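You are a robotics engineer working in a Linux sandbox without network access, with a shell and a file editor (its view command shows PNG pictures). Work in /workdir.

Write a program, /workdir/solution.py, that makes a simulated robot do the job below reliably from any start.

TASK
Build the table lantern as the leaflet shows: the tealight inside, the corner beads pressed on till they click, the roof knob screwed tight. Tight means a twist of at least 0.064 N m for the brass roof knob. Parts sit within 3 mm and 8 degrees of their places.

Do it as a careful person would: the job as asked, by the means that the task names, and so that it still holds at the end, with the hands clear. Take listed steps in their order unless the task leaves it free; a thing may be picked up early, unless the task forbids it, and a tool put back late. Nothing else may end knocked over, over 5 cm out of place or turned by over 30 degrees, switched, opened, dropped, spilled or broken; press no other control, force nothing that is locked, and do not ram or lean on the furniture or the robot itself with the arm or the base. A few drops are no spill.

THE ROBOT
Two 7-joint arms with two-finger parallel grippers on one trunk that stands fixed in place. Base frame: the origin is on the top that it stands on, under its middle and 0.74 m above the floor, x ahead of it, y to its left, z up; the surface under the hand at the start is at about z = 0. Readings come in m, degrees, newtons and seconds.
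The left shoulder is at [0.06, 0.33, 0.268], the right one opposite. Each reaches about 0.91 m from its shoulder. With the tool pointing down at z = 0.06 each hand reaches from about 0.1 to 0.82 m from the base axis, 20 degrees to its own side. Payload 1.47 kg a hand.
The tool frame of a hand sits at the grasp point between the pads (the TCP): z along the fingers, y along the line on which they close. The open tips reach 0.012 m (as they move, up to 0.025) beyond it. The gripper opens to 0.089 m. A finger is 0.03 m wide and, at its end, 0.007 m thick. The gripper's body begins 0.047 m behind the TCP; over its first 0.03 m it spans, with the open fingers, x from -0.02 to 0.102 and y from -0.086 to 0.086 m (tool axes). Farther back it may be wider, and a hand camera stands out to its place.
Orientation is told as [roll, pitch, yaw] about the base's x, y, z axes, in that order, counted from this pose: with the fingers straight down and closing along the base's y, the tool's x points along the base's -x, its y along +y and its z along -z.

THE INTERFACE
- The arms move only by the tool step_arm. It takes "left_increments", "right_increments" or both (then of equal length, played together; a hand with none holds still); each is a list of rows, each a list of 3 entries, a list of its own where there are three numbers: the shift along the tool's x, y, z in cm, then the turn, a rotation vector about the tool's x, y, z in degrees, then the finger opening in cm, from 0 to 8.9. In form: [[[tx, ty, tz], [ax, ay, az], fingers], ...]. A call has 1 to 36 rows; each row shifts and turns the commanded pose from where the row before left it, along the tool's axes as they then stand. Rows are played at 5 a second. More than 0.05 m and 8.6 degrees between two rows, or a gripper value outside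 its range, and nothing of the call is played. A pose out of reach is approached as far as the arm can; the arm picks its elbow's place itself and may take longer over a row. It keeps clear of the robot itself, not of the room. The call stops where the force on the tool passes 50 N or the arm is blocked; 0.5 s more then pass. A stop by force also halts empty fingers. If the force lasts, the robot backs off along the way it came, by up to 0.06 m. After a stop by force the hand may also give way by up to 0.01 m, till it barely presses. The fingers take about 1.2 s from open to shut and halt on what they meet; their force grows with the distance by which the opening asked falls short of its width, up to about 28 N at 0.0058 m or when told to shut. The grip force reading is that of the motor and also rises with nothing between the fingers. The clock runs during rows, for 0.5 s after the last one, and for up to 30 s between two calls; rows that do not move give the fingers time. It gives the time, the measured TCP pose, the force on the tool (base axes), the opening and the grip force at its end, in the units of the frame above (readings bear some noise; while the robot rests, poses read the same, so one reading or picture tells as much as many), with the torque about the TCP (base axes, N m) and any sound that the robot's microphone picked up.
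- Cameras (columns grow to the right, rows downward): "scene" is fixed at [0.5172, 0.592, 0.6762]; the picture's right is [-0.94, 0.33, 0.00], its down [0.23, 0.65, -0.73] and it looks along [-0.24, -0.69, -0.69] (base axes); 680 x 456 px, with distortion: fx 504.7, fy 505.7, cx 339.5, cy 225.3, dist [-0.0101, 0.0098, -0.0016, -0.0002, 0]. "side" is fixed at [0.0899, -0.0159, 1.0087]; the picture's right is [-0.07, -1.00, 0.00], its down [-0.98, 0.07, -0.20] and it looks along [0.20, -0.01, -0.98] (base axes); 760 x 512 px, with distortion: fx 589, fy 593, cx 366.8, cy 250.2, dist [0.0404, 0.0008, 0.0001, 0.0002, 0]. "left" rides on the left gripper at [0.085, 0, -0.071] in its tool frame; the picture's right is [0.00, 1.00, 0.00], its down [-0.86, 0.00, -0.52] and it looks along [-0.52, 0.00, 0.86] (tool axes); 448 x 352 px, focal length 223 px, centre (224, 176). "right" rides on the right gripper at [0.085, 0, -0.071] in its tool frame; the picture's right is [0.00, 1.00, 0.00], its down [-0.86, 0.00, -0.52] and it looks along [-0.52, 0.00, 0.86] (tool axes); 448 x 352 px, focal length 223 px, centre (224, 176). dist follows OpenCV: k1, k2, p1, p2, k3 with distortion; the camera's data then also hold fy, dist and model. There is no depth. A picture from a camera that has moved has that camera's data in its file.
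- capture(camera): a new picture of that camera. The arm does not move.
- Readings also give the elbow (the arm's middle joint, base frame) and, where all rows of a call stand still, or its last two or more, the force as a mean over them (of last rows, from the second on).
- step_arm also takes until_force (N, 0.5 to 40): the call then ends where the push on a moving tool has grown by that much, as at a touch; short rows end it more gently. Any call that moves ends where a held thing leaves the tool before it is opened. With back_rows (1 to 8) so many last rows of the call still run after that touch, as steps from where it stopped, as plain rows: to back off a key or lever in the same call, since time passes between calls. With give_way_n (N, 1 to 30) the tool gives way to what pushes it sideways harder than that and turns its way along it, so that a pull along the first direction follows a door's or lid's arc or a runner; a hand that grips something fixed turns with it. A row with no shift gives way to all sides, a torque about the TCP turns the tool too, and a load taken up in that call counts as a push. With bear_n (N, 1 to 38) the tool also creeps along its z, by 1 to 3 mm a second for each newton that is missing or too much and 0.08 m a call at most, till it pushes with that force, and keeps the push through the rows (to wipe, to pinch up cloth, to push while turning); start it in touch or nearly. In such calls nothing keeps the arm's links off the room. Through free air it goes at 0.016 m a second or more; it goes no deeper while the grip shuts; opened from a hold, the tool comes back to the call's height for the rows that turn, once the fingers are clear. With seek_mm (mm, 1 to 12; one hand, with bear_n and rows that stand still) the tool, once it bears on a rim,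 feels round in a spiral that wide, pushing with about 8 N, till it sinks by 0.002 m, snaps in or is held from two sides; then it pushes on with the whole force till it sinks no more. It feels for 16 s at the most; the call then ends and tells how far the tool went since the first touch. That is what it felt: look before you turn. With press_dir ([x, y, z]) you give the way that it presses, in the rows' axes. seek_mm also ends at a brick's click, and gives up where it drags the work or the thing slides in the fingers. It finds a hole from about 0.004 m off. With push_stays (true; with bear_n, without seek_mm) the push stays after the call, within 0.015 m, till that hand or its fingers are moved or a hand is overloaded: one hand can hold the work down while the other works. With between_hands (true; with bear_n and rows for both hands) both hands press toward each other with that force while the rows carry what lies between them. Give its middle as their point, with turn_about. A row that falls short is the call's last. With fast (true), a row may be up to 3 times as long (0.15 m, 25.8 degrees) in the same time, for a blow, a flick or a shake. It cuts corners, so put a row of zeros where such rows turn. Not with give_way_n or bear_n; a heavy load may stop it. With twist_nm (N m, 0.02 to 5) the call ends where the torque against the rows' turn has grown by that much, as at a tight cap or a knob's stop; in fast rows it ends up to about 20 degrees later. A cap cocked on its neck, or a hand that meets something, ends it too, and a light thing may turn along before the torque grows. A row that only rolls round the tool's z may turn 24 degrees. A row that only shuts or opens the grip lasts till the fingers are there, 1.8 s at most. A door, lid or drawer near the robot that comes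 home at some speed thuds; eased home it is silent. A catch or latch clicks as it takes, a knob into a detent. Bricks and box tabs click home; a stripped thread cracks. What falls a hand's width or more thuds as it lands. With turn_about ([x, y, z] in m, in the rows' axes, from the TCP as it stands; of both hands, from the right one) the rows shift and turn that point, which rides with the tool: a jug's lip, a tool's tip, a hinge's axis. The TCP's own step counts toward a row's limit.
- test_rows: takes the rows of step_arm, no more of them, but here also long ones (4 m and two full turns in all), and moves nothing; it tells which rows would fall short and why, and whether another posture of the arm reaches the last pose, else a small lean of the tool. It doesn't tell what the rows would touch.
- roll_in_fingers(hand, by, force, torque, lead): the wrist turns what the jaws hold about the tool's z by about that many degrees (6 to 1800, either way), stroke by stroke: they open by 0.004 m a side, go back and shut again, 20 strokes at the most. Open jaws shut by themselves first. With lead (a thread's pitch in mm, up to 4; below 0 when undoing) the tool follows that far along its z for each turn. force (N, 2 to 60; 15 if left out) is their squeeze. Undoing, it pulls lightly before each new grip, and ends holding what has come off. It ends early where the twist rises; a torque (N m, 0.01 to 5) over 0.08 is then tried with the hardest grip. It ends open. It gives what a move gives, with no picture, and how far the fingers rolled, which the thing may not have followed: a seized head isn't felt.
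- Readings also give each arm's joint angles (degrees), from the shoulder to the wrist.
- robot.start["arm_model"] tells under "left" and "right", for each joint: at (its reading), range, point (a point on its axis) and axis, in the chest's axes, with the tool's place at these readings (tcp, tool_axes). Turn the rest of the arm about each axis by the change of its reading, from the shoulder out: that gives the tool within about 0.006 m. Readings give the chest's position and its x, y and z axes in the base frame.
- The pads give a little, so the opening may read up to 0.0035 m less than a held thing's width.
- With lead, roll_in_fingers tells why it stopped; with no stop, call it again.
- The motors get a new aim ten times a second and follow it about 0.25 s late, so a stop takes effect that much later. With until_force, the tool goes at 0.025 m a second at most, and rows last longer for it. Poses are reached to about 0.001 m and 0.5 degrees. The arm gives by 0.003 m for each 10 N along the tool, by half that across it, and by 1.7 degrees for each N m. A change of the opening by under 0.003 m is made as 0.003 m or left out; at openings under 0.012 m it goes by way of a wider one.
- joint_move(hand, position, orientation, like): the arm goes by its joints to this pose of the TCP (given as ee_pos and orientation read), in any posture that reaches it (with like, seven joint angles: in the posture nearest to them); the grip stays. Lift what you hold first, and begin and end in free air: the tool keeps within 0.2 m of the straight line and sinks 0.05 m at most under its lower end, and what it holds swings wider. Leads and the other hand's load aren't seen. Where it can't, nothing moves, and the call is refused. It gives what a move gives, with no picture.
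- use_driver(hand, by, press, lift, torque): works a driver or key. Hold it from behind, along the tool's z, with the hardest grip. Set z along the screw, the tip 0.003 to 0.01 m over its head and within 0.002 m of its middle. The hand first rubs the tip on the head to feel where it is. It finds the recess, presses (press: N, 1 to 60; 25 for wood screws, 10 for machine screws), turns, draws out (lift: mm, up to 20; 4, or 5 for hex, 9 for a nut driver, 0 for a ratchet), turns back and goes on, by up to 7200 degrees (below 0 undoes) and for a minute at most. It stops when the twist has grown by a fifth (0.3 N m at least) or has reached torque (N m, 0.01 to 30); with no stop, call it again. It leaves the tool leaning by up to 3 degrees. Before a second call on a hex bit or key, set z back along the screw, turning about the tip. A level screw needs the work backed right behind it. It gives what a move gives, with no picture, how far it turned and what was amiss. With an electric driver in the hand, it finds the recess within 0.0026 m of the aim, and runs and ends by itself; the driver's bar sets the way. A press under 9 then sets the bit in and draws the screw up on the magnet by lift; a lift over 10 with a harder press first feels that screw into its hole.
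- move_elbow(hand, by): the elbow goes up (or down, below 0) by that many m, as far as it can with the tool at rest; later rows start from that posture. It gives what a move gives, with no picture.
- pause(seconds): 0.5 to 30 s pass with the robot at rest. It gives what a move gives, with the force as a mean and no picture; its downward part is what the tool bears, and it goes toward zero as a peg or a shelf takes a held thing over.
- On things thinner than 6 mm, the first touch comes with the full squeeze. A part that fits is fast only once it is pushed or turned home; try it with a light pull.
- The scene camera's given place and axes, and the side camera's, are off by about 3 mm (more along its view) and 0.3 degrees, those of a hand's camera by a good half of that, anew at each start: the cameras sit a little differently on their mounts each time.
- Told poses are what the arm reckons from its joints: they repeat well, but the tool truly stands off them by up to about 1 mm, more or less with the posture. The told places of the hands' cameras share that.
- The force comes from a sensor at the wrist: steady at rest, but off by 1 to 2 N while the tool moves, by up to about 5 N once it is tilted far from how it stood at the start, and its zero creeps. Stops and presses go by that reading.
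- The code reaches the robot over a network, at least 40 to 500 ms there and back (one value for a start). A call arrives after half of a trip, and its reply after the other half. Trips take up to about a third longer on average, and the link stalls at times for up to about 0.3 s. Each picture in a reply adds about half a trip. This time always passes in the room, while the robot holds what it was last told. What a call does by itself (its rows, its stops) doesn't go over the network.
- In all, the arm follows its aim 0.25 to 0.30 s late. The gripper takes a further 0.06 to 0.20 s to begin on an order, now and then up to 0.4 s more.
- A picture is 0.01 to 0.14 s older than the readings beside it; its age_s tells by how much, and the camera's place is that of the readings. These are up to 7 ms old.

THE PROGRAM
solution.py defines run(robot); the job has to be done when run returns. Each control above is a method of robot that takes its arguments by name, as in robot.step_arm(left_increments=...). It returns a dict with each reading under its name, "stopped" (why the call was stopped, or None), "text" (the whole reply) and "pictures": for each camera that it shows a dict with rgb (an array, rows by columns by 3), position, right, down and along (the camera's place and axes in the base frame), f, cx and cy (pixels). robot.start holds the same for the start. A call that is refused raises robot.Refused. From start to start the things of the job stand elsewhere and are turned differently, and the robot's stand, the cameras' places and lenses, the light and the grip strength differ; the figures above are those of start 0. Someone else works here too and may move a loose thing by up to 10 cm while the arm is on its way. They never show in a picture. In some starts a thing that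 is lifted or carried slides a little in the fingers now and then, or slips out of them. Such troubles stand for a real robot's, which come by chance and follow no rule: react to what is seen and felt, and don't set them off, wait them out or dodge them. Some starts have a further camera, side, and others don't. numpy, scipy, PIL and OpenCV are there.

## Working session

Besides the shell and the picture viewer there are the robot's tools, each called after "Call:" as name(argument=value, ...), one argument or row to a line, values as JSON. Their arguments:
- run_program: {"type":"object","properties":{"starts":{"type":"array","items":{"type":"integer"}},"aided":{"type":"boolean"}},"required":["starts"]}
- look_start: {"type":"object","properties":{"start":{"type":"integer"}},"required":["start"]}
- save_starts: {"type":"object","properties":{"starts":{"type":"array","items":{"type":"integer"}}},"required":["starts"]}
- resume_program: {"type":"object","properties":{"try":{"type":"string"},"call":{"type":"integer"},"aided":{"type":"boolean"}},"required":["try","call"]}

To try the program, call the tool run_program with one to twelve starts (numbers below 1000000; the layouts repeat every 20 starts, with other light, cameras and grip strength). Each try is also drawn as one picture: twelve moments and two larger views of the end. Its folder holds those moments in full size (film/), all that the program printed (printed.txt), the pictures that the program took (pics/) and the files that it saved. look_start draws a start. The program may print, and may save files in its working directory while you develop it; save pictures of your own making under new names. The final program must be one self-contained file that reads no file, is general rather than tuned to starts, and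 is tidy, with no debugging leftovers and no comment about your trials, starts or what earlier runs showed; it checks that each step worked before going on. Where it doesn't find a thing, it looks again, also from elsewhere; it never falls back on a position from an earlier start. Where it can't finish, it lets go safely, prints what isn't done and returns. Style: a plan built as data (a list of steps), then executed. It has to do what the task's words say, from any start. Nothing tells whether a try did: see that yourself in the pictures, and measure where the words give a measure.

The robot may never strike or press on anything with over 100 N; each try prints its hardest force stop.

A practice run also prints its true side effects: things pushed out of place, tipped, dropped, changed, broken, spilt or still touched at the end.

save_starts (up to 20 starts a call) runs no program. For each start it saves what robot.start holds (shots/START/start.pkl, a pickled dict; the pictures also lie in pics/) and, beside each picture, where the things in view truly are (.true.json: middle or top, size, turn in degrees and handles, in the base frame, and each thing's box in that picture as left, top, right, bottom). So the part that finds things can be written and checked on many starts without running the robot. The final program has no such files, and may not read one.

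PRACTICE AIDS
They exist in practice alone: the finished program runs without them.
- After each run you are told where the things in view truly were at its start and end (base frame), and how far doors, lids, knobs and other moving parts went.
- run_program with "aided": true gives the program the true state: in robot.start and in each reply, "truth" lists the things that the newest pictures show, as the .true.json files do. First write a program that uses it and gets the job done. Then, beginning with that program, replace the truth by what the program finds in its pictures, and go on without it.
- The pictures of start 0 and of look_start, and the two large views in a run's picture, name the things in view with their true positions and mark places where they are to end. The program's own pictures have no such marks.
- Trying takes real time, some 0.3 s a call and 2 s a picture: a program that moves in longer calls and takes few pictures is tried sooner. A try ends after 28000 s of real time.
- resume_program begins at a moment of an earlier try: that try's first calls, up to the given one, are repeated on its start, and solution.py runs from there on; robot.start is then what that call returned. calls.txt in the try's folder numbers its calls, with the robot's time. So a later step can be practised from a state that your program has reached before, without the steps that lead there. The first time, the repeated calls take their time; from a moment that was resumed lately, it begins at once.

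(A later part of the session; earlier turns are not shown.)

```bash
cd /workdir && cat src/e_find.py src/f_bench.py
```

```text
# ---------------------------------------------------------------- finding by colour

CELL, RIM = 3.0, 80
GRID = lattice(np.arange(-60 - RIM * CELL, 720 + RIM * CELL, CELL),
               np.arange(-700 - RIM * CELL, 460 + RIM * CELL, CELL), 0)
GRID = GRID.reshape(-1, len(set(GRID[:, 0])), 3)
PLACES = GRID[RIM:-RIM, RIM:-RIM]


def shares(layers, points):
    """For each place on the table, the share of the points that fall on set cells of their layers."""
    rows, columns = PLACES.shape[:2]
    total = np.zeros((rows, columns), np.uint8)
    for (x, y), layer in zip(np.rint(points[:, :2] / CELL).astype(int) + RIM, layers):
        total += layer[y:y + rows, x:x + columns]
    return total.astype(np.float32) / len(points)


def likeness(kind, views):
    """For each place the turn at which the pictures show the kind's signs best, and how well.

    Felt that any picture shows through the part speaks against it.
    """
    @functools.cache
    def seen(view, z):
        return view.colours[view.spots(GRID + (z + kind.rest) * UP)]

    @functools.cache
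    def layer(view, z, colours, wanted):
        return np.uint8((seen(view, z) > 0) & ((seen(view, z) & bits_of(colours) > 0) == wanted))

    def share(view, yaw, points, colours, wanted=True):
        return shares([layer(view, round(z), colours, wanted) for z in points[:, 2]], points @ rz(yaw).T)

    body, results = kind.signs[0][0], []
    for yaw in kind.turns:
        scores = [np.prod([share(view, yaw, *sign) / np.maximum(share(view, yaw, sign[0], "any"), .8)
                           for sign in kind.signs], 0) for view in views]
        sightings = sum(share(view, yaw, body, "any") for view in views)
        see_through = np.max([share(view, yaw, body, "felt") for view in views], 0)
        results.append((np.max(scores, 0) + sum(scores) / np.maximum(sightings, 1)) / 2 * (1 - see_through))
    return np.take(kind.turns, np.argmax(results, 0)), np.max(results, 0)


def candidates(kind, views, most):
    """The poses at which the pictures show the kind's colours best, each with its likeness."""
    yaws, scores = (a.ravel() for a in likeness(kind, views))
    places = PLACES.reshape(-1, 3) + kind.rest * UP
    for _ in range(most):
        best = scores.argmax()
        if scores[best] < .2:
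            return
        distance = np.linalg.norm(places - places[best], axis=1)
        weight = np.maximum(scores - .85 * scores[best], 0) * (distance < 10)
        yield upright(*(weight @ places / weight.sum()), yaws[best]), scores[best]
        scores[distance < 22] = 0


def evidence(kind, view, known):
    """For each pixel how much it speaks for a part: a patch of its colours, not too wide, that no known thing explains."""
    own = np.uint8(view.colours & bits_of(kind.signs[0][1]) > 0)
    width = max(kind.grip.width, 2 * np.median(kind.solid[0, 4])) * view.focal / view.camera.p[2]
    wide = cv2.morphologyEx(own, cv2.MORPH_OPEN, np.ones((int(2.5 * width) | 1,) * 2))
    felt, explained = view.colours & bits_of("felt") > 0, view.covered(known[heights(known)[1] > 15]) | (wide > 0)
    return cv2.GaussianBlur(np.select([felt, view.colours == 0, explained], [-1, 0, .3 * own - .15], 1.5 * own - .5), (0, 0), .8)


def tumbles(kind, views, known, most):
    """The poses, in any stance, in which a part covers the most evidence. A swarm of guesses climbs to them."""
    maps, chance = [evidence(kind, view, known) for view in views], np.random.default_rng(0)
    body = chance.permutation(kind.body)[:80] - kind.middle
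    faces = np.prod(np.ptp(kind.body, axis=0) + 3) / (np.ptp(kind.body, axis=0) + 3)

    def score(places, turns):
        points, total = places[:, None] + body @ turns.swapaxes(1, 2), 0
        for view, layer in zip(views, maps):
            sight = (places - view.camera.p)[:, None] @ turns
            area = abs(sight[:, 0]) @ faces / np.maximum(np.linalg.norm(sight, axis=(1, 2)), 100) ** 3
            total += layer[view.spots(points)].mean(1) * area * view.camera.p[2] ** 2 / faces.max()
        return total / len(views) - .02 * np.maximum(-points[..., 2].min(1), 0)

    room = np.vstack([TABLE + z * UP for z in (5, 18, 35, 60, 95, 128)])
    weight = np.maximum(sum(layer[view.spots(room)] for view, layer in zip(views, maps)), 1e-2) ** 3
    turns = Rotation.random(8000, random_state=0).as_matrix()
    places = chance.choice(room, 8000, p=weight / weight.sum()) - (turns @ chance.choice(body, 8000)[..., None])[..., 0]
    scores = score(places, turns)
    for size in np.geomspace(1, .06, 90):
        keep = np.argsort(-scores)[:600]
        places, turns, scores = places[keep], turns[keep], scores[keep]
        steps = size * chance.normal(size=(600, 6)) * chance.random((600, 1))
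        trial = places + 14 * steps[:, :3], Rotation.from_rotvec(.6 * steps[:, 3:]).as_matrix() @ turns
        gain = score(*trial) - scores
        for now, then in zip((places, turns, scores), (*trial, scores + gain)):
            now[gain > 0] = then[gain > 0]
    for _ in range(most):
        best = scores.argmax()
        if scores[best] > .05:
            yield Pose(places[best], turns[best]) @ Pose(-kind.middle)
        scores[np.linalg.norm(places - places[best], axis=1) < 12] = 0


def groove_turn(view, post):
    """The quarter turn that makes a post's -x and -y the sides that show a notch in its top."""
    side = np.vstack([lattice((-8.6, -7), (-.9, .9), 100), lattice(-7.5, (-5.5, 5.5), 100)])
    colours = view.samples(post.at([side @ rz(turn).T for turn in (0, 90, 180, 270)]))
    plain = colours[:, 4:].mean(1, keepdims=True)
    notch = np.sort(np.linalg.norm(colours[:, :4] - plain, axis=2))[:, 2:].mean(1) / np.linalg.norm(plain, axis=(1, 2))
    return 90 * np.argmax(notch + np.roll(notch, -1))


HOLE_AXES = np.array([rz(bearing) @ rot((0, tilt, 0)) for tilt in range(0, 121, 8) for bearing in range(0, 360, 8)])


def hole_way(views, part):
    """The way in which a ball's dark hole faces, or None if no picture shows it."""
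    flat = part.kind.radius - 1.5
    middle, dark, seen = part.pose.at(part.kind.middle), 0, 0
    for view in views:
        light = view.samples(middle + np.vstack([on_ring(.8, flat, 4), on_ring(4, flat, 8)]) @ HOLE_AXES.swapaxes(1, 2))
        light = light.sum(2) + 30
        weight = np.clip(3 * HOLE_AXES[:, :, 2] @ (view.camera.p - middle) / norm(view.camera.p - middle) - .9, 0, 1)
        dark, seen = dark + weight * (1 - light[:, :4].mean(1) / np.sort(light[:, 4:])[:, 1]), seen + weight
    score = dark / np.maximum(seen, 1)
    return HOLE_AXES[np.argmax(score), :, 2] if np.max(score) > .2 else None


def as_it_lies(kind, pose, views):
    """The part that fills a shape, with what the pictures tell about which way up it is."""
    if kind.radius:
        part = Part(kind, Pose(pose.at(kind.middle) - kind.middle))
        return replace(part, hole=hole_way(views, part))
    if kind.motif:
        spots = [[kind.motif, vec(*kind.motif) * (-1, 1, 1)]]
        pose = max((pose, kind.turned(pose, (0, 180, 0))),
                   key=lambda pose: sum(view.samples(pose.at(spots)).min(2).sum() for view in views))
    return Part(kind, pose if pose.lean > 2 else upright(*pose.p, pose.yaw))


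# ---------------------------------------------------------------- what is where

TRAVEL, LOOKOUT = 260.0, 380.0
ARM_FOOT = np.concatenate([column(64, (0, 12)), column(56, (0, 330))])
FIXTURES = np.concatenate([box((-300, 900), (-900, 900), (-20, 0)), column(50, (0, 70)),
                           box((-110, 60), (-28, 28), (70, 105)), box((-120, 25), (-22, 22), (105, 500)),
                           placed(ARM_FOOT, upright(60, 330)), placed(ARM_FOOT, upright(60, -330))])
SHOULDERS = np.concatenate([placed(column(100, (0, 400)), upright(60, y)) for y in (330, -330)])


def standing(kind, pose):
    return upright(*pose.p[:2], kind.rest, pose.yaw if kind.symmetry else 0)


class Bench:
    """The parts on the table, and the lantern with what is built into it, in its own frame."""

    def __init__(self):
        self.views, self.loose, self.lantern = [], [], None
        self.built = [Part(BASE, Pose())]

    def solid(self, without=None):
        lantern = [placed(solid_of(self.built), self.lantern)] if self.lantern else []
        return np.concatenate([FIXTURES, solid_of([part for part in self.loose if part is not without])] + lantern)

    def lantern_edges(self, eye):
        edges = edges_of([part for part in self.built if part.kind in (BASE, POST, FRAME)], self.built)(eye)
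        return edges[~hidden(edges[:, 0], eye, grown(solid_of(self.built), -.6))]

    def find(self, kind, views, count=1, enough=.3):
        """The likeliest parts of a kind in the pictures, apart from the things that are known."""
        known, found = grown(self.solid()[1:], 3), []
        for pose, likeness in candidates(kind, views, count + 10):
            if not inside(pose.at([(0, 0, 5)]), known).any() and len(found) < count + 3:
                pose, share = max((fit(kind.edges_in_rack, pose.nudged((0, 0, 0, *turn)), [view],
                                       (4, 4, 0, kind.lean, 0, 5)) for view in views for turn in kind.stances),
                                  key=lambda result: result[1])
                found.append((likeness * share, Part(kind, standing(kind, pose))))
        found.sort(key=lambda result: -result[0])
        return [part for score, part in found[:count] if score > enough]

    def locate(self, kind, views, guesses, enough):
        """The likeliest part of a kind that may lie anywhere and any way round, or None."""
        known, best = self.solid()[1:], None
        guesses = [*guesses, *(part.pose for part in self.find(kind, views, enough=.2)),
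                   *tumbles(kind, views, grown(known, 2), 5)]
        for guess, turn in itertools.product(guesses, kind.alike):
            guess = kind.turned(kind.turned(guess, turn), (180 * (guess.lean > 90), 0, 0))
            seeing = [view for view in views if view.sees(guess.at(kind.body[::3]), grown(known, -2)).mean() > .5]
            if len(seeing) > len(views) // 4:
                pose, share = fit(kind.edges_anywhere, guess, seeing, (4, 4, 4, *[5 * (not kind.radius)] * 3),
                                  (6, 4, 3, 2, 1.5), grown(known, -.6))
                if share > enough and inside(pose.at(kind.body), grown(self.solid(), -2)).mean() < .1:
                    best, enough = as_it_lies(kind, pose, seeing), share
        return best

    def cluttered(self, points):
        """Which points no survey picture shows against bare felt."""
        return ~np.any([view.shows(points, "felt")[0] for view in self.views], 0)

    def clutter(self, tool, opening, below):
        """How many corners of the gripper, of those below a height, are not over bare felt."""
        points = tool.at(hull(opening))
        return self.cluttered(points[points[:, 2] < below]).sum()

    def free_spots(self):
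        """Places on the bare felt, the roomiest first."""
        spots = lattice(np.arange(160, 480, 20), np.arange(-520, 280, 20), 0)
        known, room = self.solid()[1:], np.zeros(len(spots))
        for radius in range(10, 100, 10):
            points = (spots[:, None] + on_ring(radius, 3)).reshape(-1, 3)
            free = ~(self.cluttered(points) | inside(points, grown(known, 5))).reshape(len(spots), -1).any(1)
            room[free & (room == radius - 10)] = radius
        return [(spots[k], room[k]) for k in np.argsort(-room, kind="stable")]


# ---------------------------------------------------------------- choosing grips

RAILS = 1.3    # the gap between finger tips that roll a ball, in its radii


def twins(kind, pose):
    """The poses in which a part looks the same as in this one."""
    return [pose @ upright(0, 0, 0, turn) for turn in range(0, 360, kind.symmetry or 30)]


def holds(part, tilts):
    """The poses of the tool, in a part's frame, in which it can hold the part without reaching under it."""
    kind, grip = part.kind, part.grip
    down = -np.sign(part.pose.R[2]) * (np.arange(3) == np.argmax(abs(part.pose.R[2])))
    ends = np.concatenate([corners(block) for block in fingers(grip.width)])
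    for tilt, twin, turn in itertools.product(tilts, twins(kind, Pose()), grip.turns):
        aside = -8 * np.sign(tilt)
        rise = (16 - abs(aside)) * np.sin(np.radians(abs(tilt)))
        lean = Pose(R=rot((0, tilt, 0))) @ Pose((-aside, 0, -tip_reach(grip.width)))
        hold = twin @ tool_down(*grip.tips, turn).shifted(rise * UP) @ lean
        yield hold.shifted(down * min(0, 1 + max(kind.body @ down) - max(hold.at(ends) @ down)))


def way_out(tool):
    """The steepest way along the pads, in which the fingers go to a part and draw it out."""
    way = UP - tool.R[2, 1] * tool.R[:, 1]
    return way / norm(way)


def room_for(tool, solid, obstacles):
    """The gap between a solid that rides on the tool and the obstacles that rise beside it."""
    solid = placed(solid, tool)
    near = np.linalg.norm((obstacles[:, 0] - tool.p)[:, :2], axis=1) < 230 + np.linalg.norm(obstacles[:, 4], axis=1)
    return gap(solid, obstacles[near & (heights(obstacles)[1] > heights(solid)[0].min() + 3)])


def effort(hand, tool, opening, obstacles):
    """How awkward it is to come down from the height of travel to a pose; infinite if it can't be done."""
    margin = min(hand.margin(tool), hand.margin(tool.at_height(TRAVEL)))
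    wrist = hand.wrist(tool)
    if margin < 0 or abs(wrist) > 152 or tilt_of(tool) > 63 or any(tool.near(pose, 25, 8) for pose in hand.barred):
        return np.inf
    room = room_for(tool, gripper(opening), np.concatenate([obstacles, SHOULDERS]))
    if room < 2.5 or heights(placed(gripper(opening)[len(fingers(opening)):], tool))[0].min() < 14:
        return np.inf
    from_other_arm = norm((tool.p - hand.shoulder * (1, -1, 1))[:2])
    return (.015 * max(0, 50 - margin) ** 2 + .4 * max(0, 14 - room) ** 2 + max(0, 250 - from_other_arm)
            + .2 * max(0, abs(wrist) - 120) + .02 * abs(wrist - hand.joints[6]))


def best_seating(hand, kind, grip, hold, seat, obstacles):
    """The least effort with which a hand can bring a part to its seat, and the tool's pose there."""
    tools = [twin @ hold for twin in twins(kind, seat.shifted(grip.short * UP))]
    return min(((effort(hand, tool, grip.opening, obstacles), tool) for tool in tools), key=lambda option: option[0])


def pick_options(bench, hands, part, tilts=TILTS + STEEP[:2]):
    """Effort, hand and hold for each way to pick a part up, the easiest first."""
    obstacles, opening, options = bench.solid(without=part), part.grip.opening, []
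    for (rank, hand), hold in itertools.product(enumerate(hands), holds(part, tilts)):
        tool = part.pose @ hold
        cost = effort(hand, tool, opening, obstacles)
        if cost < np.inf:
            options.append((cost + .5 * bench.clutter(tool, opening, 200) + 1.5 * tilt_of(tool) + 12 * rank, hand, hold))
    return sorted(options, key=lambda option: option[0])


def best_carry(bench, hands, part, seat):
    """Effort, hand and hold with which a part best goes straight to its seat, or None."""
    obstacles, least, best = bench.solid(without=part), np.inf, None
    for cost, hand, hold in pick_options(bench, hands, part, part.grip.tilts)[:40]:
        if cost < least:
            cost += best_seating(hand, part.kind, part.grip, hold, seat, obstacles)[0]
            if cost < least:
                least, best = cost, (cost, hand, hold)
    return best


def pick_effort(bench, hands, part):
    return min((option[0] for option in pick_options(bench, hands, part)), default=np.inf)


def handier_end(bench, hands, post):
    """The pose of a lying post in which the end that is easier to get at counts as its top."""
    others = copy.copy(bench)
    others.loose = [part for part in bench.loose if part is not post]
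    return min(post.pose, POST.turned(post.pose, (180, 0, 0)), key=lambda pose: pick_effort(others, hands, Part(POST, pose)))


def seat_effort(bench, hands, kind, seat, without):
    """The least effort with which any hand in any hold can bring a part to a seat in the lantern."""
    part, obstacles = Part(kind, bench.lantern @ seat), bench.solid(without)
    return min(effort(hand, part.pose @ hold, kind.grip.opening, obstacles)
               for hold in holds(part, kind.grip.tilts) for hand in hands)


def best_stroke(bench, hand, part):
    """Where the finger tips start and end that roll a ball till its hole is underneath; None if there is no room."""
    radius, obstacles, strokes = part.kind.radius, bench.solid(without=part), []
    above_middle = radius * np.sqrt(1 - RAILS ** 2 / 4)
    for bearing in range(0, 360, 15):
        ahead, across = rz(bearing).T[:2]
        angle = np.arctan2(part.hole @ ahead, -part.hole[2]) % (2 * np.pi)
        track = part.pose.p + np.linspace(radius + 6, (angle + 2) * radius, 6)[:, None] * ahead + 3 * UP
        if angle < 3.4 and abs(part.hole @ across) < .16 and not inside(track, grown(obstacles[1:], radius)).any():
            start = part.pose.p - angle * above_middle / 2 * ahead + (radius + above_middle + tip_reach(RAILS * radius)) * UP
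            end = start + angle * (radius + above_middle) * ahead
            for yaw in (bearing, bearing + 180):
                tools = [tool_down(*place, yaw) for place in (start, end)]
                cost = sum(effort(hand, tool, RAILS * radius, obstacles) for tool in tools)
                strokes.append((cost + 150 * abs(part.hole @ across) + 4 * bench.cluttered(track).sum(), tools))
    cost, tools = min(strokes + [(np.inf, None)], key=lambda stroke: stroke[0])
    return tools if cost < np.inf and part.pose.p[2] < 5 else None


def clearing_shift(bench, hands, parts, seat):
    """The shift of the lantern over bare felt after which one of the parts best gets to a seat, or None."""
    trial, options = copy.copy(bench), [(np.inf, None)]
    others, stand = grown(np.concatenate([FIXTURES[1:], solid_of(bench.loose)]), 3), bench.solid()[1:]
    for distance, bearing in itertools.product((30, 60, 100), range(0, 360, 30)):
        shift = rz(bearing) @ (distance, 0, 0)
        swept = np.vstack([bench.lantern.at(on_square(72, 3, 8)) + share * shift for share in (.3, .6, 1)])
        if not inside(swept, others).any() and bench.cluttered(swept[~inside(swept, grown(stand, 25))]).sum() < 3:
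            trial.lantern = bench.lantern.shifted(shift)
            cramped = sum(max(0, 270 - norm((trial.lantern.p - hand.shoulder)[:2])) for hand in hands)
            options.append((min(pick_effort(trial, hands, part) for part in parts) + cramped + .4 * distance
                            + seat_effort(trial, hands, parts[0].kind, seat, parts[0]), shift))
    return min(options, key=lambda option: option[0])[1]
```

```bash
cd /workdir && sed -n 1,330p src/g_job.py
```

```text
# ---------------------------------------------------------------- the work

HOVER, GENTLY, GUARD = 100.0, 4.0, 6.0
SURVEY = {"left": (130, -100), "right": (-20, -250, -480)}
NUDGES = ((0, 0), (0, 0), (.9, 0), (-.9, 0), (0, .9), (0, -.9), (0, 0))
TIGHT = .064


class Job:
    """The robot at the bench. One hand works while the other waits at its side."""

    def __init__(self, robot):
        self.hands = [Hand(robot, side) for side in ("right", "left")]
        self.bench = Bench()
        self.held = None

    @property
    def hand(self):
        return self.hands[0]

    # ------------------------------------------------ moving

    def go(self, *way, **options):
        """Moves all the way; the last stretch gets a second try, as the arm drifts and feels touches that are none."""
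        hand = self.hand
        stopped = hand.move(*way, **options)
        if way and (stopped and "until_force" in options or not stopped and not hand.pose.near(way[-1], 3, 1.5)):
            self.check_grip()
            stopped = hand.move(way[-1], **options)
        self.check_grip()
        if stopped or (way and not hand.pose.near(way[-1], 4, 2)):
            raise Trouble(stopped or "the arm fell short")

    def check_grip(self):
        if self.held and self.hand.width < self.held.grip.width - 2:
            raise Trouble(f"the {self.held.kind.name} has left the fingers")

    def aloft(self, pose):
        """A pose raised to the height of travel; a load goes no higher than it needs to clear the lantern."""
        height = TRAVEL
        if self.held:
            hanging = pose.p[2] - heights(placed(self.held.solid, pose))[0].min()
            height = heights(solid_of(self.bench.built))[1].max() + 22 + max(hanging, tip_reach(0))
        return pose.at_height(max(pose.p[2], height))

    def route(self, goal):
        """The way up, across and round the shoulder to a pose over the goal; a load goes round the open lantern."""
        hand, obstacles, lantern = self.hand, self.bench.solid(), self.bench.lantern
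        load = np.concatenate([gripper(hand.grip), solid_of([self.held] if self.held else [])])
        start, end = self.aloft(hand.aim), self.aloft(goal)
        a, b = (hand.polar(pose, hand.wrist(pose)) for pose in (start, end))
        bearing, height = np.clip((a[1] + b[1]) / 2, -50, 50), max(a[2], b[2])
        middle = [hand.from_polar(min((a[0] + b[0]) / 2, 380), bearing, height, c[3] + bearing - c[1], *c[4:])
                  for c in (a, (a + b) / 2, b)]
        ways = [[start, end]] * int(abs(a[1] - b[1]) < 40) + [[start, middle[1], end], [start, middle[0], middle[2], end]]
        if self.held:
            sides = [hand.from_polar(norm(out[:2]), heading(out), height, b[3] + heading(out) - b[1], *b[4:])
                     for out in lantern.at(on_ring(140, 0, 8)) - hand.shoulder]
            sides = [side for side in sides if effort(hand, side, hand.grip, obstacles) < 15]
            ways += [[*way[:-1], side, end] for way in ways[:2] for side in sides]

        def merit(way):
            poses = [pose for pose in hand.path(way, 24) if pose.p[2] >= min(start.p[2], end.p[2]) - 1]
            over = sum(max(0, 110 - norm((pose.p - lantern.p)[:2])) for pose in poses) if self.held else 0
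            return min([20] + [room_for(pose, load, obstacles) for pose in poses]) - over / 40 - len(poses) / 20

        return max(ways, key=merit)

    def reaches(self, goal):
        """Asks the robot whether the hand can get to a pose; if not, it is left out of all plans."""
        if not self.hand.reaches(self.route(goal) + [goal]):
            self.hand.barred.append(goal)
        return goal not in self.hand.barred

    def travel(self, goal, grip=None):
        """Goes to a pose, and down to it with care."""
        hand, grip = self.hand, None if self.held else grip
        if not hand.aim.at_height(0).near(goal.at_height(0), 15, 10):
            start, *way = self.route(goal)
            self.go(start)
            self.go(*way, grip=grip)
            if hand.elbow[2] < 400 and hand.margin(way[-1]) > 60:
                hand.do("move_elbow", by=.3)
                self.go(way[-1])
        self.go(goal, grip=grip, **({"until_force": GUARD} if goal.p[2] < hand.aim.p[2] - 1 else {}))

    def rise(self):
        """Goes up to the height of travel, by a step aside where the other arm is in the way."""
        hand = self.hand
        top, aside = hand.aim.at_height(max(hand.aim.p[2], TRAVEL)), vec(25, 25 * hand.sign, 0)
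        hand.move(top, until_force=25)
        if hand.pose.p[2] < top.p[2] - 10:
            hand.move(hand.aim.shifted(aside), top.shifted(aside), until_force=GUARD)

    def park(self):
        self.travel(tool_down(140, 640 * self.hand.sign, LOOKOUT, 160 * self.hand.sign))

    def use(self, hand):
        if hand is not self.hand:
            self.park()
            self.hands.reverse()

    # ------------------------------------------------ looking

    def survey(self, variant=0):
        """Pictures of the whole table; each variant is taken from other places."""
        x, turn = ((320, 0), (230, 30), (400, -30))[variant % 3]
        views = []
        for hand in list(self.hands):
            self.use(hand)
            for y in SURVEY[hand.side]:
                self.travel(tool_down(x, y, LOOKOUT, (90 + turn) * hand.sign), OPEN)
                views.append(hand.look())
        self.bench.views = views
        return views

    def look_over(self, place):
        """Pictures of a place from high above, from two sides."""
        hand = self.hand
        out = place - hand.shoulder
        for wrist in (-60, 60):
            yaw = heading(out) + hand.sign * (wrist + 180)
            self.travel(hand.from_polar(np.clip(norm(out[:2]), 220, 560), heading(out), 40, yaw, 0, 0, 0), OPEN)
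            yield hand.look()

    def outlooks(self, last_seen=None):
        """Sets of pictures: round where a thing was last seen, then of the whole table from ever other places."""
        if last_seen is not None:
            yield list(self.look_over(last_seen))
        for variant in (1, 2, 0):
            yield self.survey(variant)

    def look_round(self, part):
        """Close pictures of a part from all sides, by the hand that has most of them in reach."""
        bench, middle = self.bench, part.pose.at(part.kind.middle)
        obstacles, top = np.concatenate([bench.solid(), part.solid]), heights(part.solid)[1].max()
        offsets = ((60, 75), (60, 120), (0, 120), (-60, 120), (0, 200))[not part.kind.radius:]

        def places(hand):
            for wrist in (-130, -45, 45, 130):
                over = tool_down(*middle[:2], top, heading(middle - hand.shoulder) + hand.sign * (wrist + 180))
                poses = [over.nudged((back, 0, -height, 0, 0, 0)) for back, height in offsets]
                yield [pose for pose in poses
                       if effort(hand, pose, OPEN, obstacles) < 60 and not bench.clutter(pose, OPEN, 115)]

        self.use(max(self.hands, key=lambda hand: sum(min(len(poses), 2) for poses in places(hand))))
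        self.calibrate()
        for poses in places(self.hand):
            if pose := next(filter(self.reaches, poses), None):
                self.travel(pose, OPEN)
                yield self.hand.look()

    def search_stock(self, kind):
        """Looks from other places for a thing that the first survey has missed."""
        for views in self.outlooks():
            for part in self.bench.find(kind, views):
                return part
        raise GiveUp(f"the {kind.name} is nowhere to be seen")

    def search(self, step, last_seen):
        """Finds a step's part wherever it has got to, and makes sure of it from close by."""
        bench, kind = self.bench, step.kind
        for views in self.outlooks(last_seen):
            seat = bench.lantern @ step.seat
            if part := bench.locate(kind, views, [seat], enough=.35):
                close = list(self.look_round(part))
                if part := bench.locate(kind, close if len(close) > 1 else views, [part.pose], enough=.5):
                    return part
        raise GiveUp(f"the {kind.name} is nowhere to be seen")

    def search_lantern(self):
        """Finds the lantern anew, by its base or by its frame, not far from where it was."""
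        before = self.bench.lantern
        for views in self.outlooks(before.p):
            guesses = [upright(*pose.p[:2], 0, before.yaw + wrap(pose.yaw - before.yaw, 90))
                       for kind in (BASE, replace(FRAME, rest=POST_TOP)) for pose, _ in candidates(kind, views, 6)
                       if norm((pose.p - before.p)[:2]) < 220]
            with contextlib.suppress(Missing):
                return self.measure_lantern(views, guesses)
        raise GiveUp("the lantern is nowhere to be seen")

    def measure(self, part, view, doubt):
        """Puts a loose part's pose right from a close picture."""
        kind, askew, blinds = part.kind, part.pose.lean > 0, grown(self.bench.solid(without=part)[1:], -.6)
        edges = kind.edges_in_rack if abs(part.pose.p[2] - kind.rest) < 3 else kind.edges_anywhere
        shifts, turns = (0, -doubt, doubt) if doubt and not askew else (0,), kind.stances[:1 if askew else None]
        spread = (1, 1, 1, .5, .5, .5) if askew else (3, 3, .2, kind.lean, .3, 4)
        pose, share = max((fit(edges, part.pose.nudged((x, y, 0, *turn)), [view], spread, (5, 3, 2, 1.5), blinds)
                           for x in shifts for y in shifts for turn in turns), key=lambda result: result[1])
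        if share < .4:
            raise Missing(part)
        if kind is POST and part.grip.tilts:
            pose = pose @ upright(0, 0, 0, groove_turn(view, pose))
        part.pose = pose if askew else upright(*pose.p[:2], part.pose.p[2], pose.yaw if kind.symmetry else 0)

    def measure_lantern(self, views, guesses=(), mount_spread=0):
        bench = self.bench
        held = [Part(self.held.kind, self.hand.pose @ self.held.pose)] if self.held else []
        blinds = np.concatenate([FIXTURES[1:], solid_of(bench.loose), grown(solid_of(held), 1)])
        pose, share = max((fit(bench.lantern_edges, guess, views, (3, 3, .6, .15, .15, 2), reaches, blinds, mount_spread)
                           for guess in (standing(BASE, bench.lantern), *guesses)
                           for reaches in ((4, 3, 2, 1.5), (12, 8, 5, 3, 2, 1.5))), key=lambda result: result[1])
        if share < .5:
            raise Missing(bench.built[0])
        bench.lantern = pose

    def measure_held(self, view):
        """Finds how the part lies between the pads, where it may have slid down or swung since it was taken."""
        kind, pads = self.held.kind, upright(*view.tool.at((0, 0, PAD)), view.tool.yaw)
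        part = pads.inverse() @ view.tool @ self.held.taken

        def edges(eye):
            return placed(kind.edges_anywhere(part.inverse().at(eye)), part)

        spread = vec(.6, .4, 2, .2 * kind.swing, kind.swing, .25 * kind.swing)
        pads = fit(edges, pads, [view], spread * (0, 1, 0, 1, 0, 1), (2.5, 1.5))[0]
        samples = edges(pads.inverse().at(view.camera.p))
        slips = [vec(0, 0, -slide, 0, swing, 0) for slide in range(-3, int(self.held.grip.play) + 1)
                 for swing in np.unique(np.linspace(-3.5, 3.5, 15) * kind.swing)]
        slip = max(slips, key=lambda slip: view.agreement(placed(samples, pads.nudged(slip)))
                   - .003 * abs(slip).sum() - .02 * np.count_nonzero(slip))
        pose, share = fit(edges, pads.nudged(slip), [view], spread, (2.5, 2, 1.5))
        if share > .4:
            self.held.pose = view.tool.inverse() @ pose @ part

    def check_seat(self):
        """Looks whether the part that was built in last is in its place, if need be from high above as well."""
        bench, kind = self.bench, self.bench.built[-1].kind
        seat = bench.lantern @ bench.built[-1].pose
        blinds = grown(placed(solid_of(bench.built[:-1]), bench.lantern), -.6)
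        for view in itertools.chain([self.hand.look()], self.look_over(seat.p)):
            if fit(kind.edges_anywhere, seat, [view], (1, 1, .5, .3, .3, 1.5), blinds=blinds)[1] > .5:
                return
        bench.built.pop()
        raise Missing(Part(kind, seat))

    def calibrate(self):
        """Learns how the hand's camera is mounted by looking at the lantern from all round."""
        hand, middle = self.hand, self.bench.lantern.p
        low = heights(solid_of(self.bench.built))[1].max() + 45
        poses = [tool_down(*middle[:2], height, heading(middle - hand.shoulder) + hand.sign * (wrist + 180))
                 for wrist, height in ((-135, TRAVEL), (-45, low), (45, TRAVEL), (135, low))]
        if hand.calibrated or min(hand.margin(pose) for pose in poses) < 0:
            return
        views = []
        for pose in poses:
            self.travel(pose, grip=OPEN)
            views.append(hand.look())
        self.measure_lantern(views, mount_spread=1.7)
        hand.calibrated = True

    # ------------------------------------------------ handling

    def choose(self, step, parts):
        """Puts the hand to work that best fetches one of the parts, a fallen one first; gives it and the hold on it."""
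        bench, hands, seat = self.bench, self.hands, self.bench.lantern @ step.seat
        for _ in range(40):
            options = []
            for part in parts:
                if part.kind is POST and part.pose.lean > 60:
                    part.pose = handier_end(bench, hands, part)
                if carry := best_carry(bench, hands, part, seat):
                    options.append((part.pose.lean == 0, False, *carry, part))
                elif not part.kind.motif and seat_effort(bench, hands, part.kind, step.seat, part) < np.inf:
                    options += [(part.pose.lean == 0, True, *pick, part) for pick in pick_options(bench, hands, part)[:1]]
            if not options:
                break
            _, relay, _, hand, hold, part = min(options, key=lambda option: option[:3])
            self.use(hand)
            goal = best_seating(hand, part.kind, part.grip, hold, seat, bench.solid(without=part))[1]
            if self.reaches(part.pose @ hold) and (relay or self.reaches(goal)):
                return part, hold
        raise Crowded(parts)

    def make_room(self, step, parts):
        """Slides the lantern aside, by a rod or a part on its top, till a part and its seat are within reach."""
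        bench, options = self.bench, []
        self.survey()
        shift = clearing_shift(bench, self.hands, parts, step.seat)
        others = np.concatenate([FIXTURES, solid_of(bench.loose)])
        for handle in [part for part in bench.built if part.kind in (BASE, POST, FRAME, ROOF) and shift is not None]:
            for hand, hold in itertools.product(self.hands, holds(handle, (0,))):
                tool, opening = bench.lantern @ handle.pose @ hold, handle.grip.opening
                cost = (effort(hand, tool, opening, bench.solid()) + effort(hand, tool.shifted(shift), opening, others)
                        + 20 * abs(tool.R[:, 0] @ shift) / norm(shift))
                options += [(cost, hand, opening, handle.pose @ hold)] if cost < np.inf else []
        if not options:
            raise GiveUp("moving the lantern does not bring it within reach")
        _, hand, opening, hold = min(options, key=lambda option: option[0])
        self.use(hand)
        self.calibrate()
        self.travel((bench.lantern @ hold).shifted(70 * UP), opening)
        self.measure_lantern([hand.look()])
        self.go(bench.lantern @ hold, until_force=GENTLY)
        self.go(grip=0)
        start = hand.pose
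        hand.move(hand.aim.shifted(shift), until_force=15)
        bench.lantern = bench.lantern.shifted((hand.pose.p - start.p) * (1, 1, 0))
        self.go(grip=opening)
        self.go(hand.aim.shifted(70 * UP), until_force=GUARD)
        self.measure_lantern([hand.look()])

    def retrieve(self, step, last_seen=None):
        """Finds a step's part anew. A ball whose hole shows is rolled under the finger tips, as between two rails."""
        part = self.search(step, last_seen)
        for _ in range(5):
            if part.hole is None or not (stroke := best_stroke(self.bench, self.hand, part)):
                break
            hand, (start, end) = self.hand, stroke
            self.travel(start.shifted(15 * UP), RAILS * part.kind.radius)
            hand.move(start.shifted(-4 * UP), until_force=GENTLY, shift=4.5)
            start = hand.pose.shifted(-1.3 * UP)
            hand.move(start, end.at_height(start.p[2]), until_force=15, shift=4)
            self.go(hand.aim.shifted(30 * UP))
            part = self.search(step, (start.p + end.p) / 2)
        self.bench.loose.append(part)

    def take(self, step):
        """Picks up a part for the step."""
        bench, kind = self.bench, step.kind
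        if not any(part.kind is kind for part in bench.loose):
            self.retrieve(step)
        parts = [part for part in bench.loose if part.kind is kind]
        for _ in range(4):
            part, hold = self.choose(step, parts)
            self.calibrate()
            parts, planned = [part], part.pose @ hold
            self.travel(planned.shifted(HOVER * way_out(planned)), part.grip.opening)
```

```bash
cd /workdir && sed -n 330,630p src/g_job.py
```

```text
            self.travel(planned.shifted(HOVER * way_out(planned)), part.grip.opening)
            self.measure(part, self.hand.look(), doubt=4)
            if planned.near(part.pose @ hold, 12, 8):
                break
        hand, grip, out = self.hand, part.grip, way_out(part.pose @ hold)
        self.travel((part.pose @ hold).shifted(HOVER * out))
        self.go((part.pose @ hold).shifted(8 * (grip is BY_THE_EDGES) * out), until_force=GENTLY)
        self.measure(part, hand.look(), doubt=0)
        hold = max(holds(part, TILTS + STEEP), key=lambda hold: np.sum(hand.pose.R * (part.pose @ hold).R)
                   - norm(hand.pose.p - (part.pose @ hold).p) / 1000)
        if grip is BY_THE_EDGES:
            hand.move((part.pose @ hold).shifted(6 * out), (part.pose @ hold).shifted(-3 * out), until_force=1, shift=2)
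        elif not hand.pose.near(part.pose @ hold, 1.3, .8):
            self.go(part.pose @ hold, until_force=GENTLY)
        self.go(grip=0)
        if abs(hand.width - grip.width) > 2:
            raise Missing(part)
        miss = hand.pose.inverse() @ part.pose @ hold
        taken = Pose(miss.p * (1, 0, 1), rot(turn_of(miss.R) * (0, 1, 0))) @ hold.inverse()
        self.held = Load(kind, taken, grip=grip, taken=taken, origin=part)
        bench.loose.remove(part)
        self.go(hand.aim.shifted(25 * out), until_force=20)
        self.go(self.aloft(hand.aim))

    def let_go(self):
        self.go(grip=self.held.grip.opening)
        self.held = None
        self.go(self.hand.aim.shifted(45 * UP), until_force=GUARD)

    def lower(self, goal, force=GENTLY):
        """Lowers the held part till it touches; gives how far it then is above where the goal puts it."""
        self.hand.move(goal.shifted(-12 * UP), until_force=force, shift=4.5)
        self.check_grip()
        return self.hand.pose.p[2] - goal.p[2]

    def seating(self, step):
        """The tool's pose that brings the held part to its seat, or None."""
        bench, held = self.bench, self.held
        cost, goal = best_seating(self.hand, held.kind, held.grip, held.pose.inverse(), bench.lantern @ step.seat, bench.solid())
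        return goal if cost < np.inf and any(tilt_of(goal) < abs(tilt) + 8 for tilt in held.grip.tilts) else None

    def set_down(self, spot):
        """Puts the held part down at a pose."""
        self.travel((spot @ self.held.pose.inverse()).shifted(30 * UP))
        self.measure_held(self.hand.look())
        goal = spot @ self.held.pose.inverse()
        self.travel(goal.shifted(15 * UP))
        self.lower(goal)
        self.bench.loose.append(Part(self.held.kind, spot))
        self.let_go()

    def put_aside(self, step):
        """Stands the held part where it can be taken up again for its step; a panel goes back where it was."""
        bench, held, options = self.bench, self.held, []
        if held.kind.motif:
            return self.set_down(held.origin.pose)
        radius = np.linalg.norm(held.kind.body[:, :2], axis=1).max()
        for spot, room in bench.free_spots()[:150:3]:
            cost, there = min(((effort(self.hand, there @ held.pose.inverse(), held.grip.opening, bench.solid()), there)
                               for there in twins(BEAD, Pose(spot))), key=lambda option: option[0])
            if room > radius + 12 and cost < 30 and len(options) < 5 and self.reaches(there @ held.pose.inverse()):
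                carry = best_carry(bench, self.hands, Part(held.kind, there), bench.lantern @ step.seat)
                options.append((cost + (carry[0] if carry else 500), there))
        if not options:
            raise GiveUp(f"there is no room to put the {held.kind.name} down")
        self.set_down(min(options, key=lambda option: option[0])[1])
        if held.kind.radius and not held.grip.tilts:
            self.retrieve(step, bench.loose.pop().pose.p)

    def fetch(self, step):
        """Gets the step's part into a hand that can fit it, by way of the table if need be."""
        for _ in range(4):
            if not self.held:
                self.take(step)
            while goal := self.seating(step):
                if self.reaches(goal):
                    return goal
            self.put_aside(step)
        raise Trouble(f"found no grip on the {step.kind.name} that gets it to its place")

    def line_up(self, step, goal):
        """Hovers over the seat and measures it and the held part; gives the tool's pose that seats the part."""
        bench, above = self.bench, (step.entry - step.seat.p[2] + 22) * UP
        hosts = [part for part in bench.built if part.kind is step.host and norm((part.pose.p - step.seat.p)[:2]) < 60]
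        for _ in range(3):
            self.travel(goal.shifted(above))
            view, planned = self.hand.look(), goal @ self.held.pose
            self.check_grip()
            self.measure_held(view)
            self.measure_lantern([view])
            where = bench.lantern
            if hosts:
                blinds = np.concatenate([grown(bench.solid()[1:], -.6), grown(placed(self.held.solid, view.tool), 1)])
                pose, share = fit(edges_of(hosts, bench.built), where, [view], (.6, .6, .1, 0, 0, .5), (3, 2, 1.5), blinds)
                where = pose if share > .5 else where
            seat = where @ step.seat
            turn = wrap(seat.yaw - planned.yaw, step.kind.symmetry) if step.kind.symmetry else 0
            goal, before = upright(*seat.p, planned.yaw + turn) @ self.held.pose.inverse(), goal
            if effort(self.hand, goal, self.held.grip.opening, bench.solid()) == np.inf:
                raise Trouble(f"the {step.kind.name} has to be turned or taken anew")
            if goal.near(before, 4, 2):
                break
        return goal

    def insert(self, step, goal):
        """Lowers the held part into its seat; where it lands on a rim, lifts it and tries again."""
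        step = replace(step, seat=step.seat.shifted(self.held.grip.short * UP))
        depth = step.entry - step.seat.p[2]
        for nudge in NUDGES:
            goal = self.line_up(step, goal).shifted(rz(self.hand.pose.yaw) @ (*nudge, 0))
            self.go(goal.shifted((depth + 5) * UP), until_force=GUARD)
            left = self.lower(goal)
            if 2 < left < depth - 3:
                left = self.lower(goal, 2 * GENTLY)
            if left <= step.slack:
                return
            self.go(goal.shifted((depth + 22) * UP), until_force=20)
        self.held.grip = replace(self.held.grip, tilts=())
        raise Trouble(f"the {step.kind.name} does not go in")

    def press(self, part):
        """Presses a bead with the shut fingers until it clicks, with a fresh start where it jams."""
        hand = self.hand
        for nudge in NUDGES[1:5]:
            top = self.bench.lantern.at(part.pose.p + BEAD_HEIGHT * UP)
            goal = tool_down(*(top + (*nudge, tip_reach(0))), hand.aim.yaw)
            self.travel(goal.shifted(25 * UP), grip=0)
            hand.move(goal.shifted(-3 * UP), until_force=GENTLY, shift=4.5)
            if hand.pose.p[2] < goal.p[2] - 2:
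                self.bench.built.remove(part)
                raise Missing(Part(BEAD, self.bench.lantern @ part.pose))
            for force in (12, 20, 29, 38):
                hand.move(rest=8, bear_n=force, give_way_n=2)
                if "snap" in hand.heard or (force > 12 and hand.pose.p[2] > goal.p[2] + 3):
                    break
            hand.move(rest=3, bear_n=1, give_way_n=2)
            hand.move(hand.aim.shifted(30 * UP))
            if "snap" in hand.heard:
                return
            self.measure_lantern([hand.look()])
        raise Trouble("the bead did not click")

    def tighten(self):
        """Turns the knob on in small steps while bearing on it; gives the most twist that it has held."""
        hand = self.hand
        hand.move(grip=KNOB.grip.opening, rest=4)
        idle, most = hand.twist, 0
        hand.move(grip=0)
        for _ in range(10):
            hand.move(hand.aim.nudged((0, 0, 0, 0, 0, 2.5)), rest=4, bear_n=GENTLY)
            most = max(most, hand.twist - idle)
            if most > 1.45 * TIGHT:
                break
        hand.move(grip=KNOB.grip.opening)
        return most

    # ------------------------------------------------ the steps

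    def take_stock(self, step):
        """Finds the base and the laid-out parts."""
        bench = self.bench
        for hand in self.hands:
            hand.move(hand.aim.at_height(LOOKOUT))
        self.use(self.hands[1])
        views = self.survey()
        bench.lantern = (bench.find(BASE, views) or [self.search_stock(BASE)])[0].pose
        bench.lantern = upright(*bench.lantern.p, wrap(bench.lantern.yaw, 90))
        for kind, count in STOCK:
            bench.loose += bench.find(kind, views, count)
        if not any(part.kind is RACK for part in bench.loose):
            bench.loose.append(self.search_stock(RACK))
        bench.loose += [Part(POST, rack.pose @ Pose(peg)) for rack in bench.loose if rack.kind is RACK for peg in PEGS]

    def seated(self, step):
        return next((part for part in self.bench.built if part.pose is step.seat), None)

    def fit_part(self, step):
        if not self.seated(step):
            goal = self.fetch(step)
            self.hand.heard = ""
            self.insert(step, goal)
            self.bench.built.append(Part(step.kind, step.seat))
            self.let_go()
            if not step.kind.radius:
                self.check_seat()

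    def press_on(self, step):
        self.fit_part(step)
        if "snap" not in self.hand.heard:
            self.measure_lantern([self.hand.look()])
            self.press(self.seated(step))

    def screw_on(self, step):
        """Sets the knob on its stud and turns it until it is tight."""
        self.insert(step, self.fetch(step))
        hand, self.held = self.hand, None
        for _ in range(6):
            if hand.do("roll_in_fingers", by=720, force=20, torque=.08, lead=.7) and self.tighten() > 1.3 * TIGHT:
                self.bench.built.append(Part(KNOB, step.seat))
                hand.move(hand.aim.shifted(45 * UP))
                return
        raise Trouble("the knob does not get tight")

    def stand_back(self, step):
        self.park()

    # ------------------------------------------------ when a step goes wrong

    def recover(self, step, trouble):
        """Gets the hand clear and finds what has been dropped or moved."""
        hand, bench = self.hand, self.bench
        lost = trouble.part if isinstance(trouble, Missing) else None
        if self.held and hand.width < self.held.grip.width - 2:
            lost, self.held = Part(self.held.kind, hand.pose @ self.held.pose), None
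        if not self.held:
            hand.move(grip=min(hand.width + 14, OPEN))
        self.rise()
        if lost and lost.kind is BASE:
            self.search_lantern()
        elif lost:
            bench.loose = [part for part in bench.loose if part is not lost]
            self.retrieve(step, lost.pose.p)
        elif isinstance(trouble, Crowded):
            self.make_room(step, trouble.parts)

    def leave_off(self, step):
        """Puts back what the hand holds and draws the hand away."""
        if self.held and self.hand.width > self.held.grip.width - 2:
            self.set_down(self.held.origin.pose)
        self.held = None
        self.hand.move(grip=min(self.hand.width + 14, OPEN))
        self.rise()
        self.park()


# ---------------------------------------------------------------- the plan

@dataclass
class Step:
    """The seat is in the lantern's frame. At entry the part's underside passes the first rim that it can land on,
    and within slack of its seat it is home. The host is the sort of part that it goes into."""
    name: str
    action: Callable
    kind: Kind = None
    seat: Pose = None
    entry: float = 0
    slack: float = 2
    host: Kind = None


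STOCK = ((LEAFLET, 1), (RACK, 1), (FRAME, 1), (ROOF, 1), (RED, 1), (GREEN, 1), (BLUE, 1), (YELLOW, 1),
         (DISH, 1), (TEALIGHT, 1), (KNOB, 1), (BEAD, 4))
SIDES = ((BLUE, 0), (GREEN, 270), (YELLOW, 180), (RED, 90))

PLAN = [
    Step("find the parts", Job.take_stock),
    Step("dish into the base", Job.fit_part, DISH, upright(0, 0, 14), entry=BASE_TOP),
    Step("tealight into the dish", Job.fit_part, TEALIGHT, upright(0, 0, 16), entry=28, slack=4, host=DISH),
    *[Step(f"post {k + 1} onto its rod", Job.fit_part, POST, upright(*corner, 14, 90 * k), entry=ROD_TOP, slack=8)
      for k, corner in enumerate(CORNERS)],
    *[Step(f"{kind.name} between its posts", Job.fit_part, kind, upright(0, 0, 0, turn) @ upright(0, ROD, BASE_TOP),
           entry=POST_TOP, slack=8, host=POST) for kind, turn in SIDES],
    Step("frame onto the rods", Job.fit_part, FRAME, upright(0, 0, POST_TOP), entry=ROD_TOP),
    *[Step(f"bead {k + 1} pressed on till it clicks", Job.press_on, BEAD, upright(*corner, 123), entry=ROD_TOP, slack=5.5)
      for k, corner in enumerate(CORNERS)],
    Step("roof onto the frame", Job.fit_part, ROOF, upright(0, 0, 116), entry=123, slack=2.5, host=FRAME),
    Step("knob screwed tight", Job.screw_on, KNOB, upright(0, 0, 170.3), entry=174, slack=1.5, host=ROOF),
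    Step("hands clear", Job.stand_back),
]
TRIES = 8


def attempt(job, step, failures):
    """Does a step, and again after each trouble; tells whether it is done."""
    trouble = None
    for _ in range(TRIES):
        try:
            if trouble:
                job.recover(step, trouble)
            step.action(job, step)
            return True
        except failures as error:
            print(f"{step.name}: {error}")
            trouble = error
            if isinstance(error, GiveUp):
                break
    return False


def run(robot):
    job, failures = Job(robot), (Trouble, robot.Refused)
    for number, step in enumerate(PLAN):
        if not attempt(job, step, failures):
            print("Not done: " + "; ".join(step.name for step in PLAN[number:]))
            attempt(job, Step("let go", Job.leave_off), failures)
            return
    print("The lantern is built.")
```

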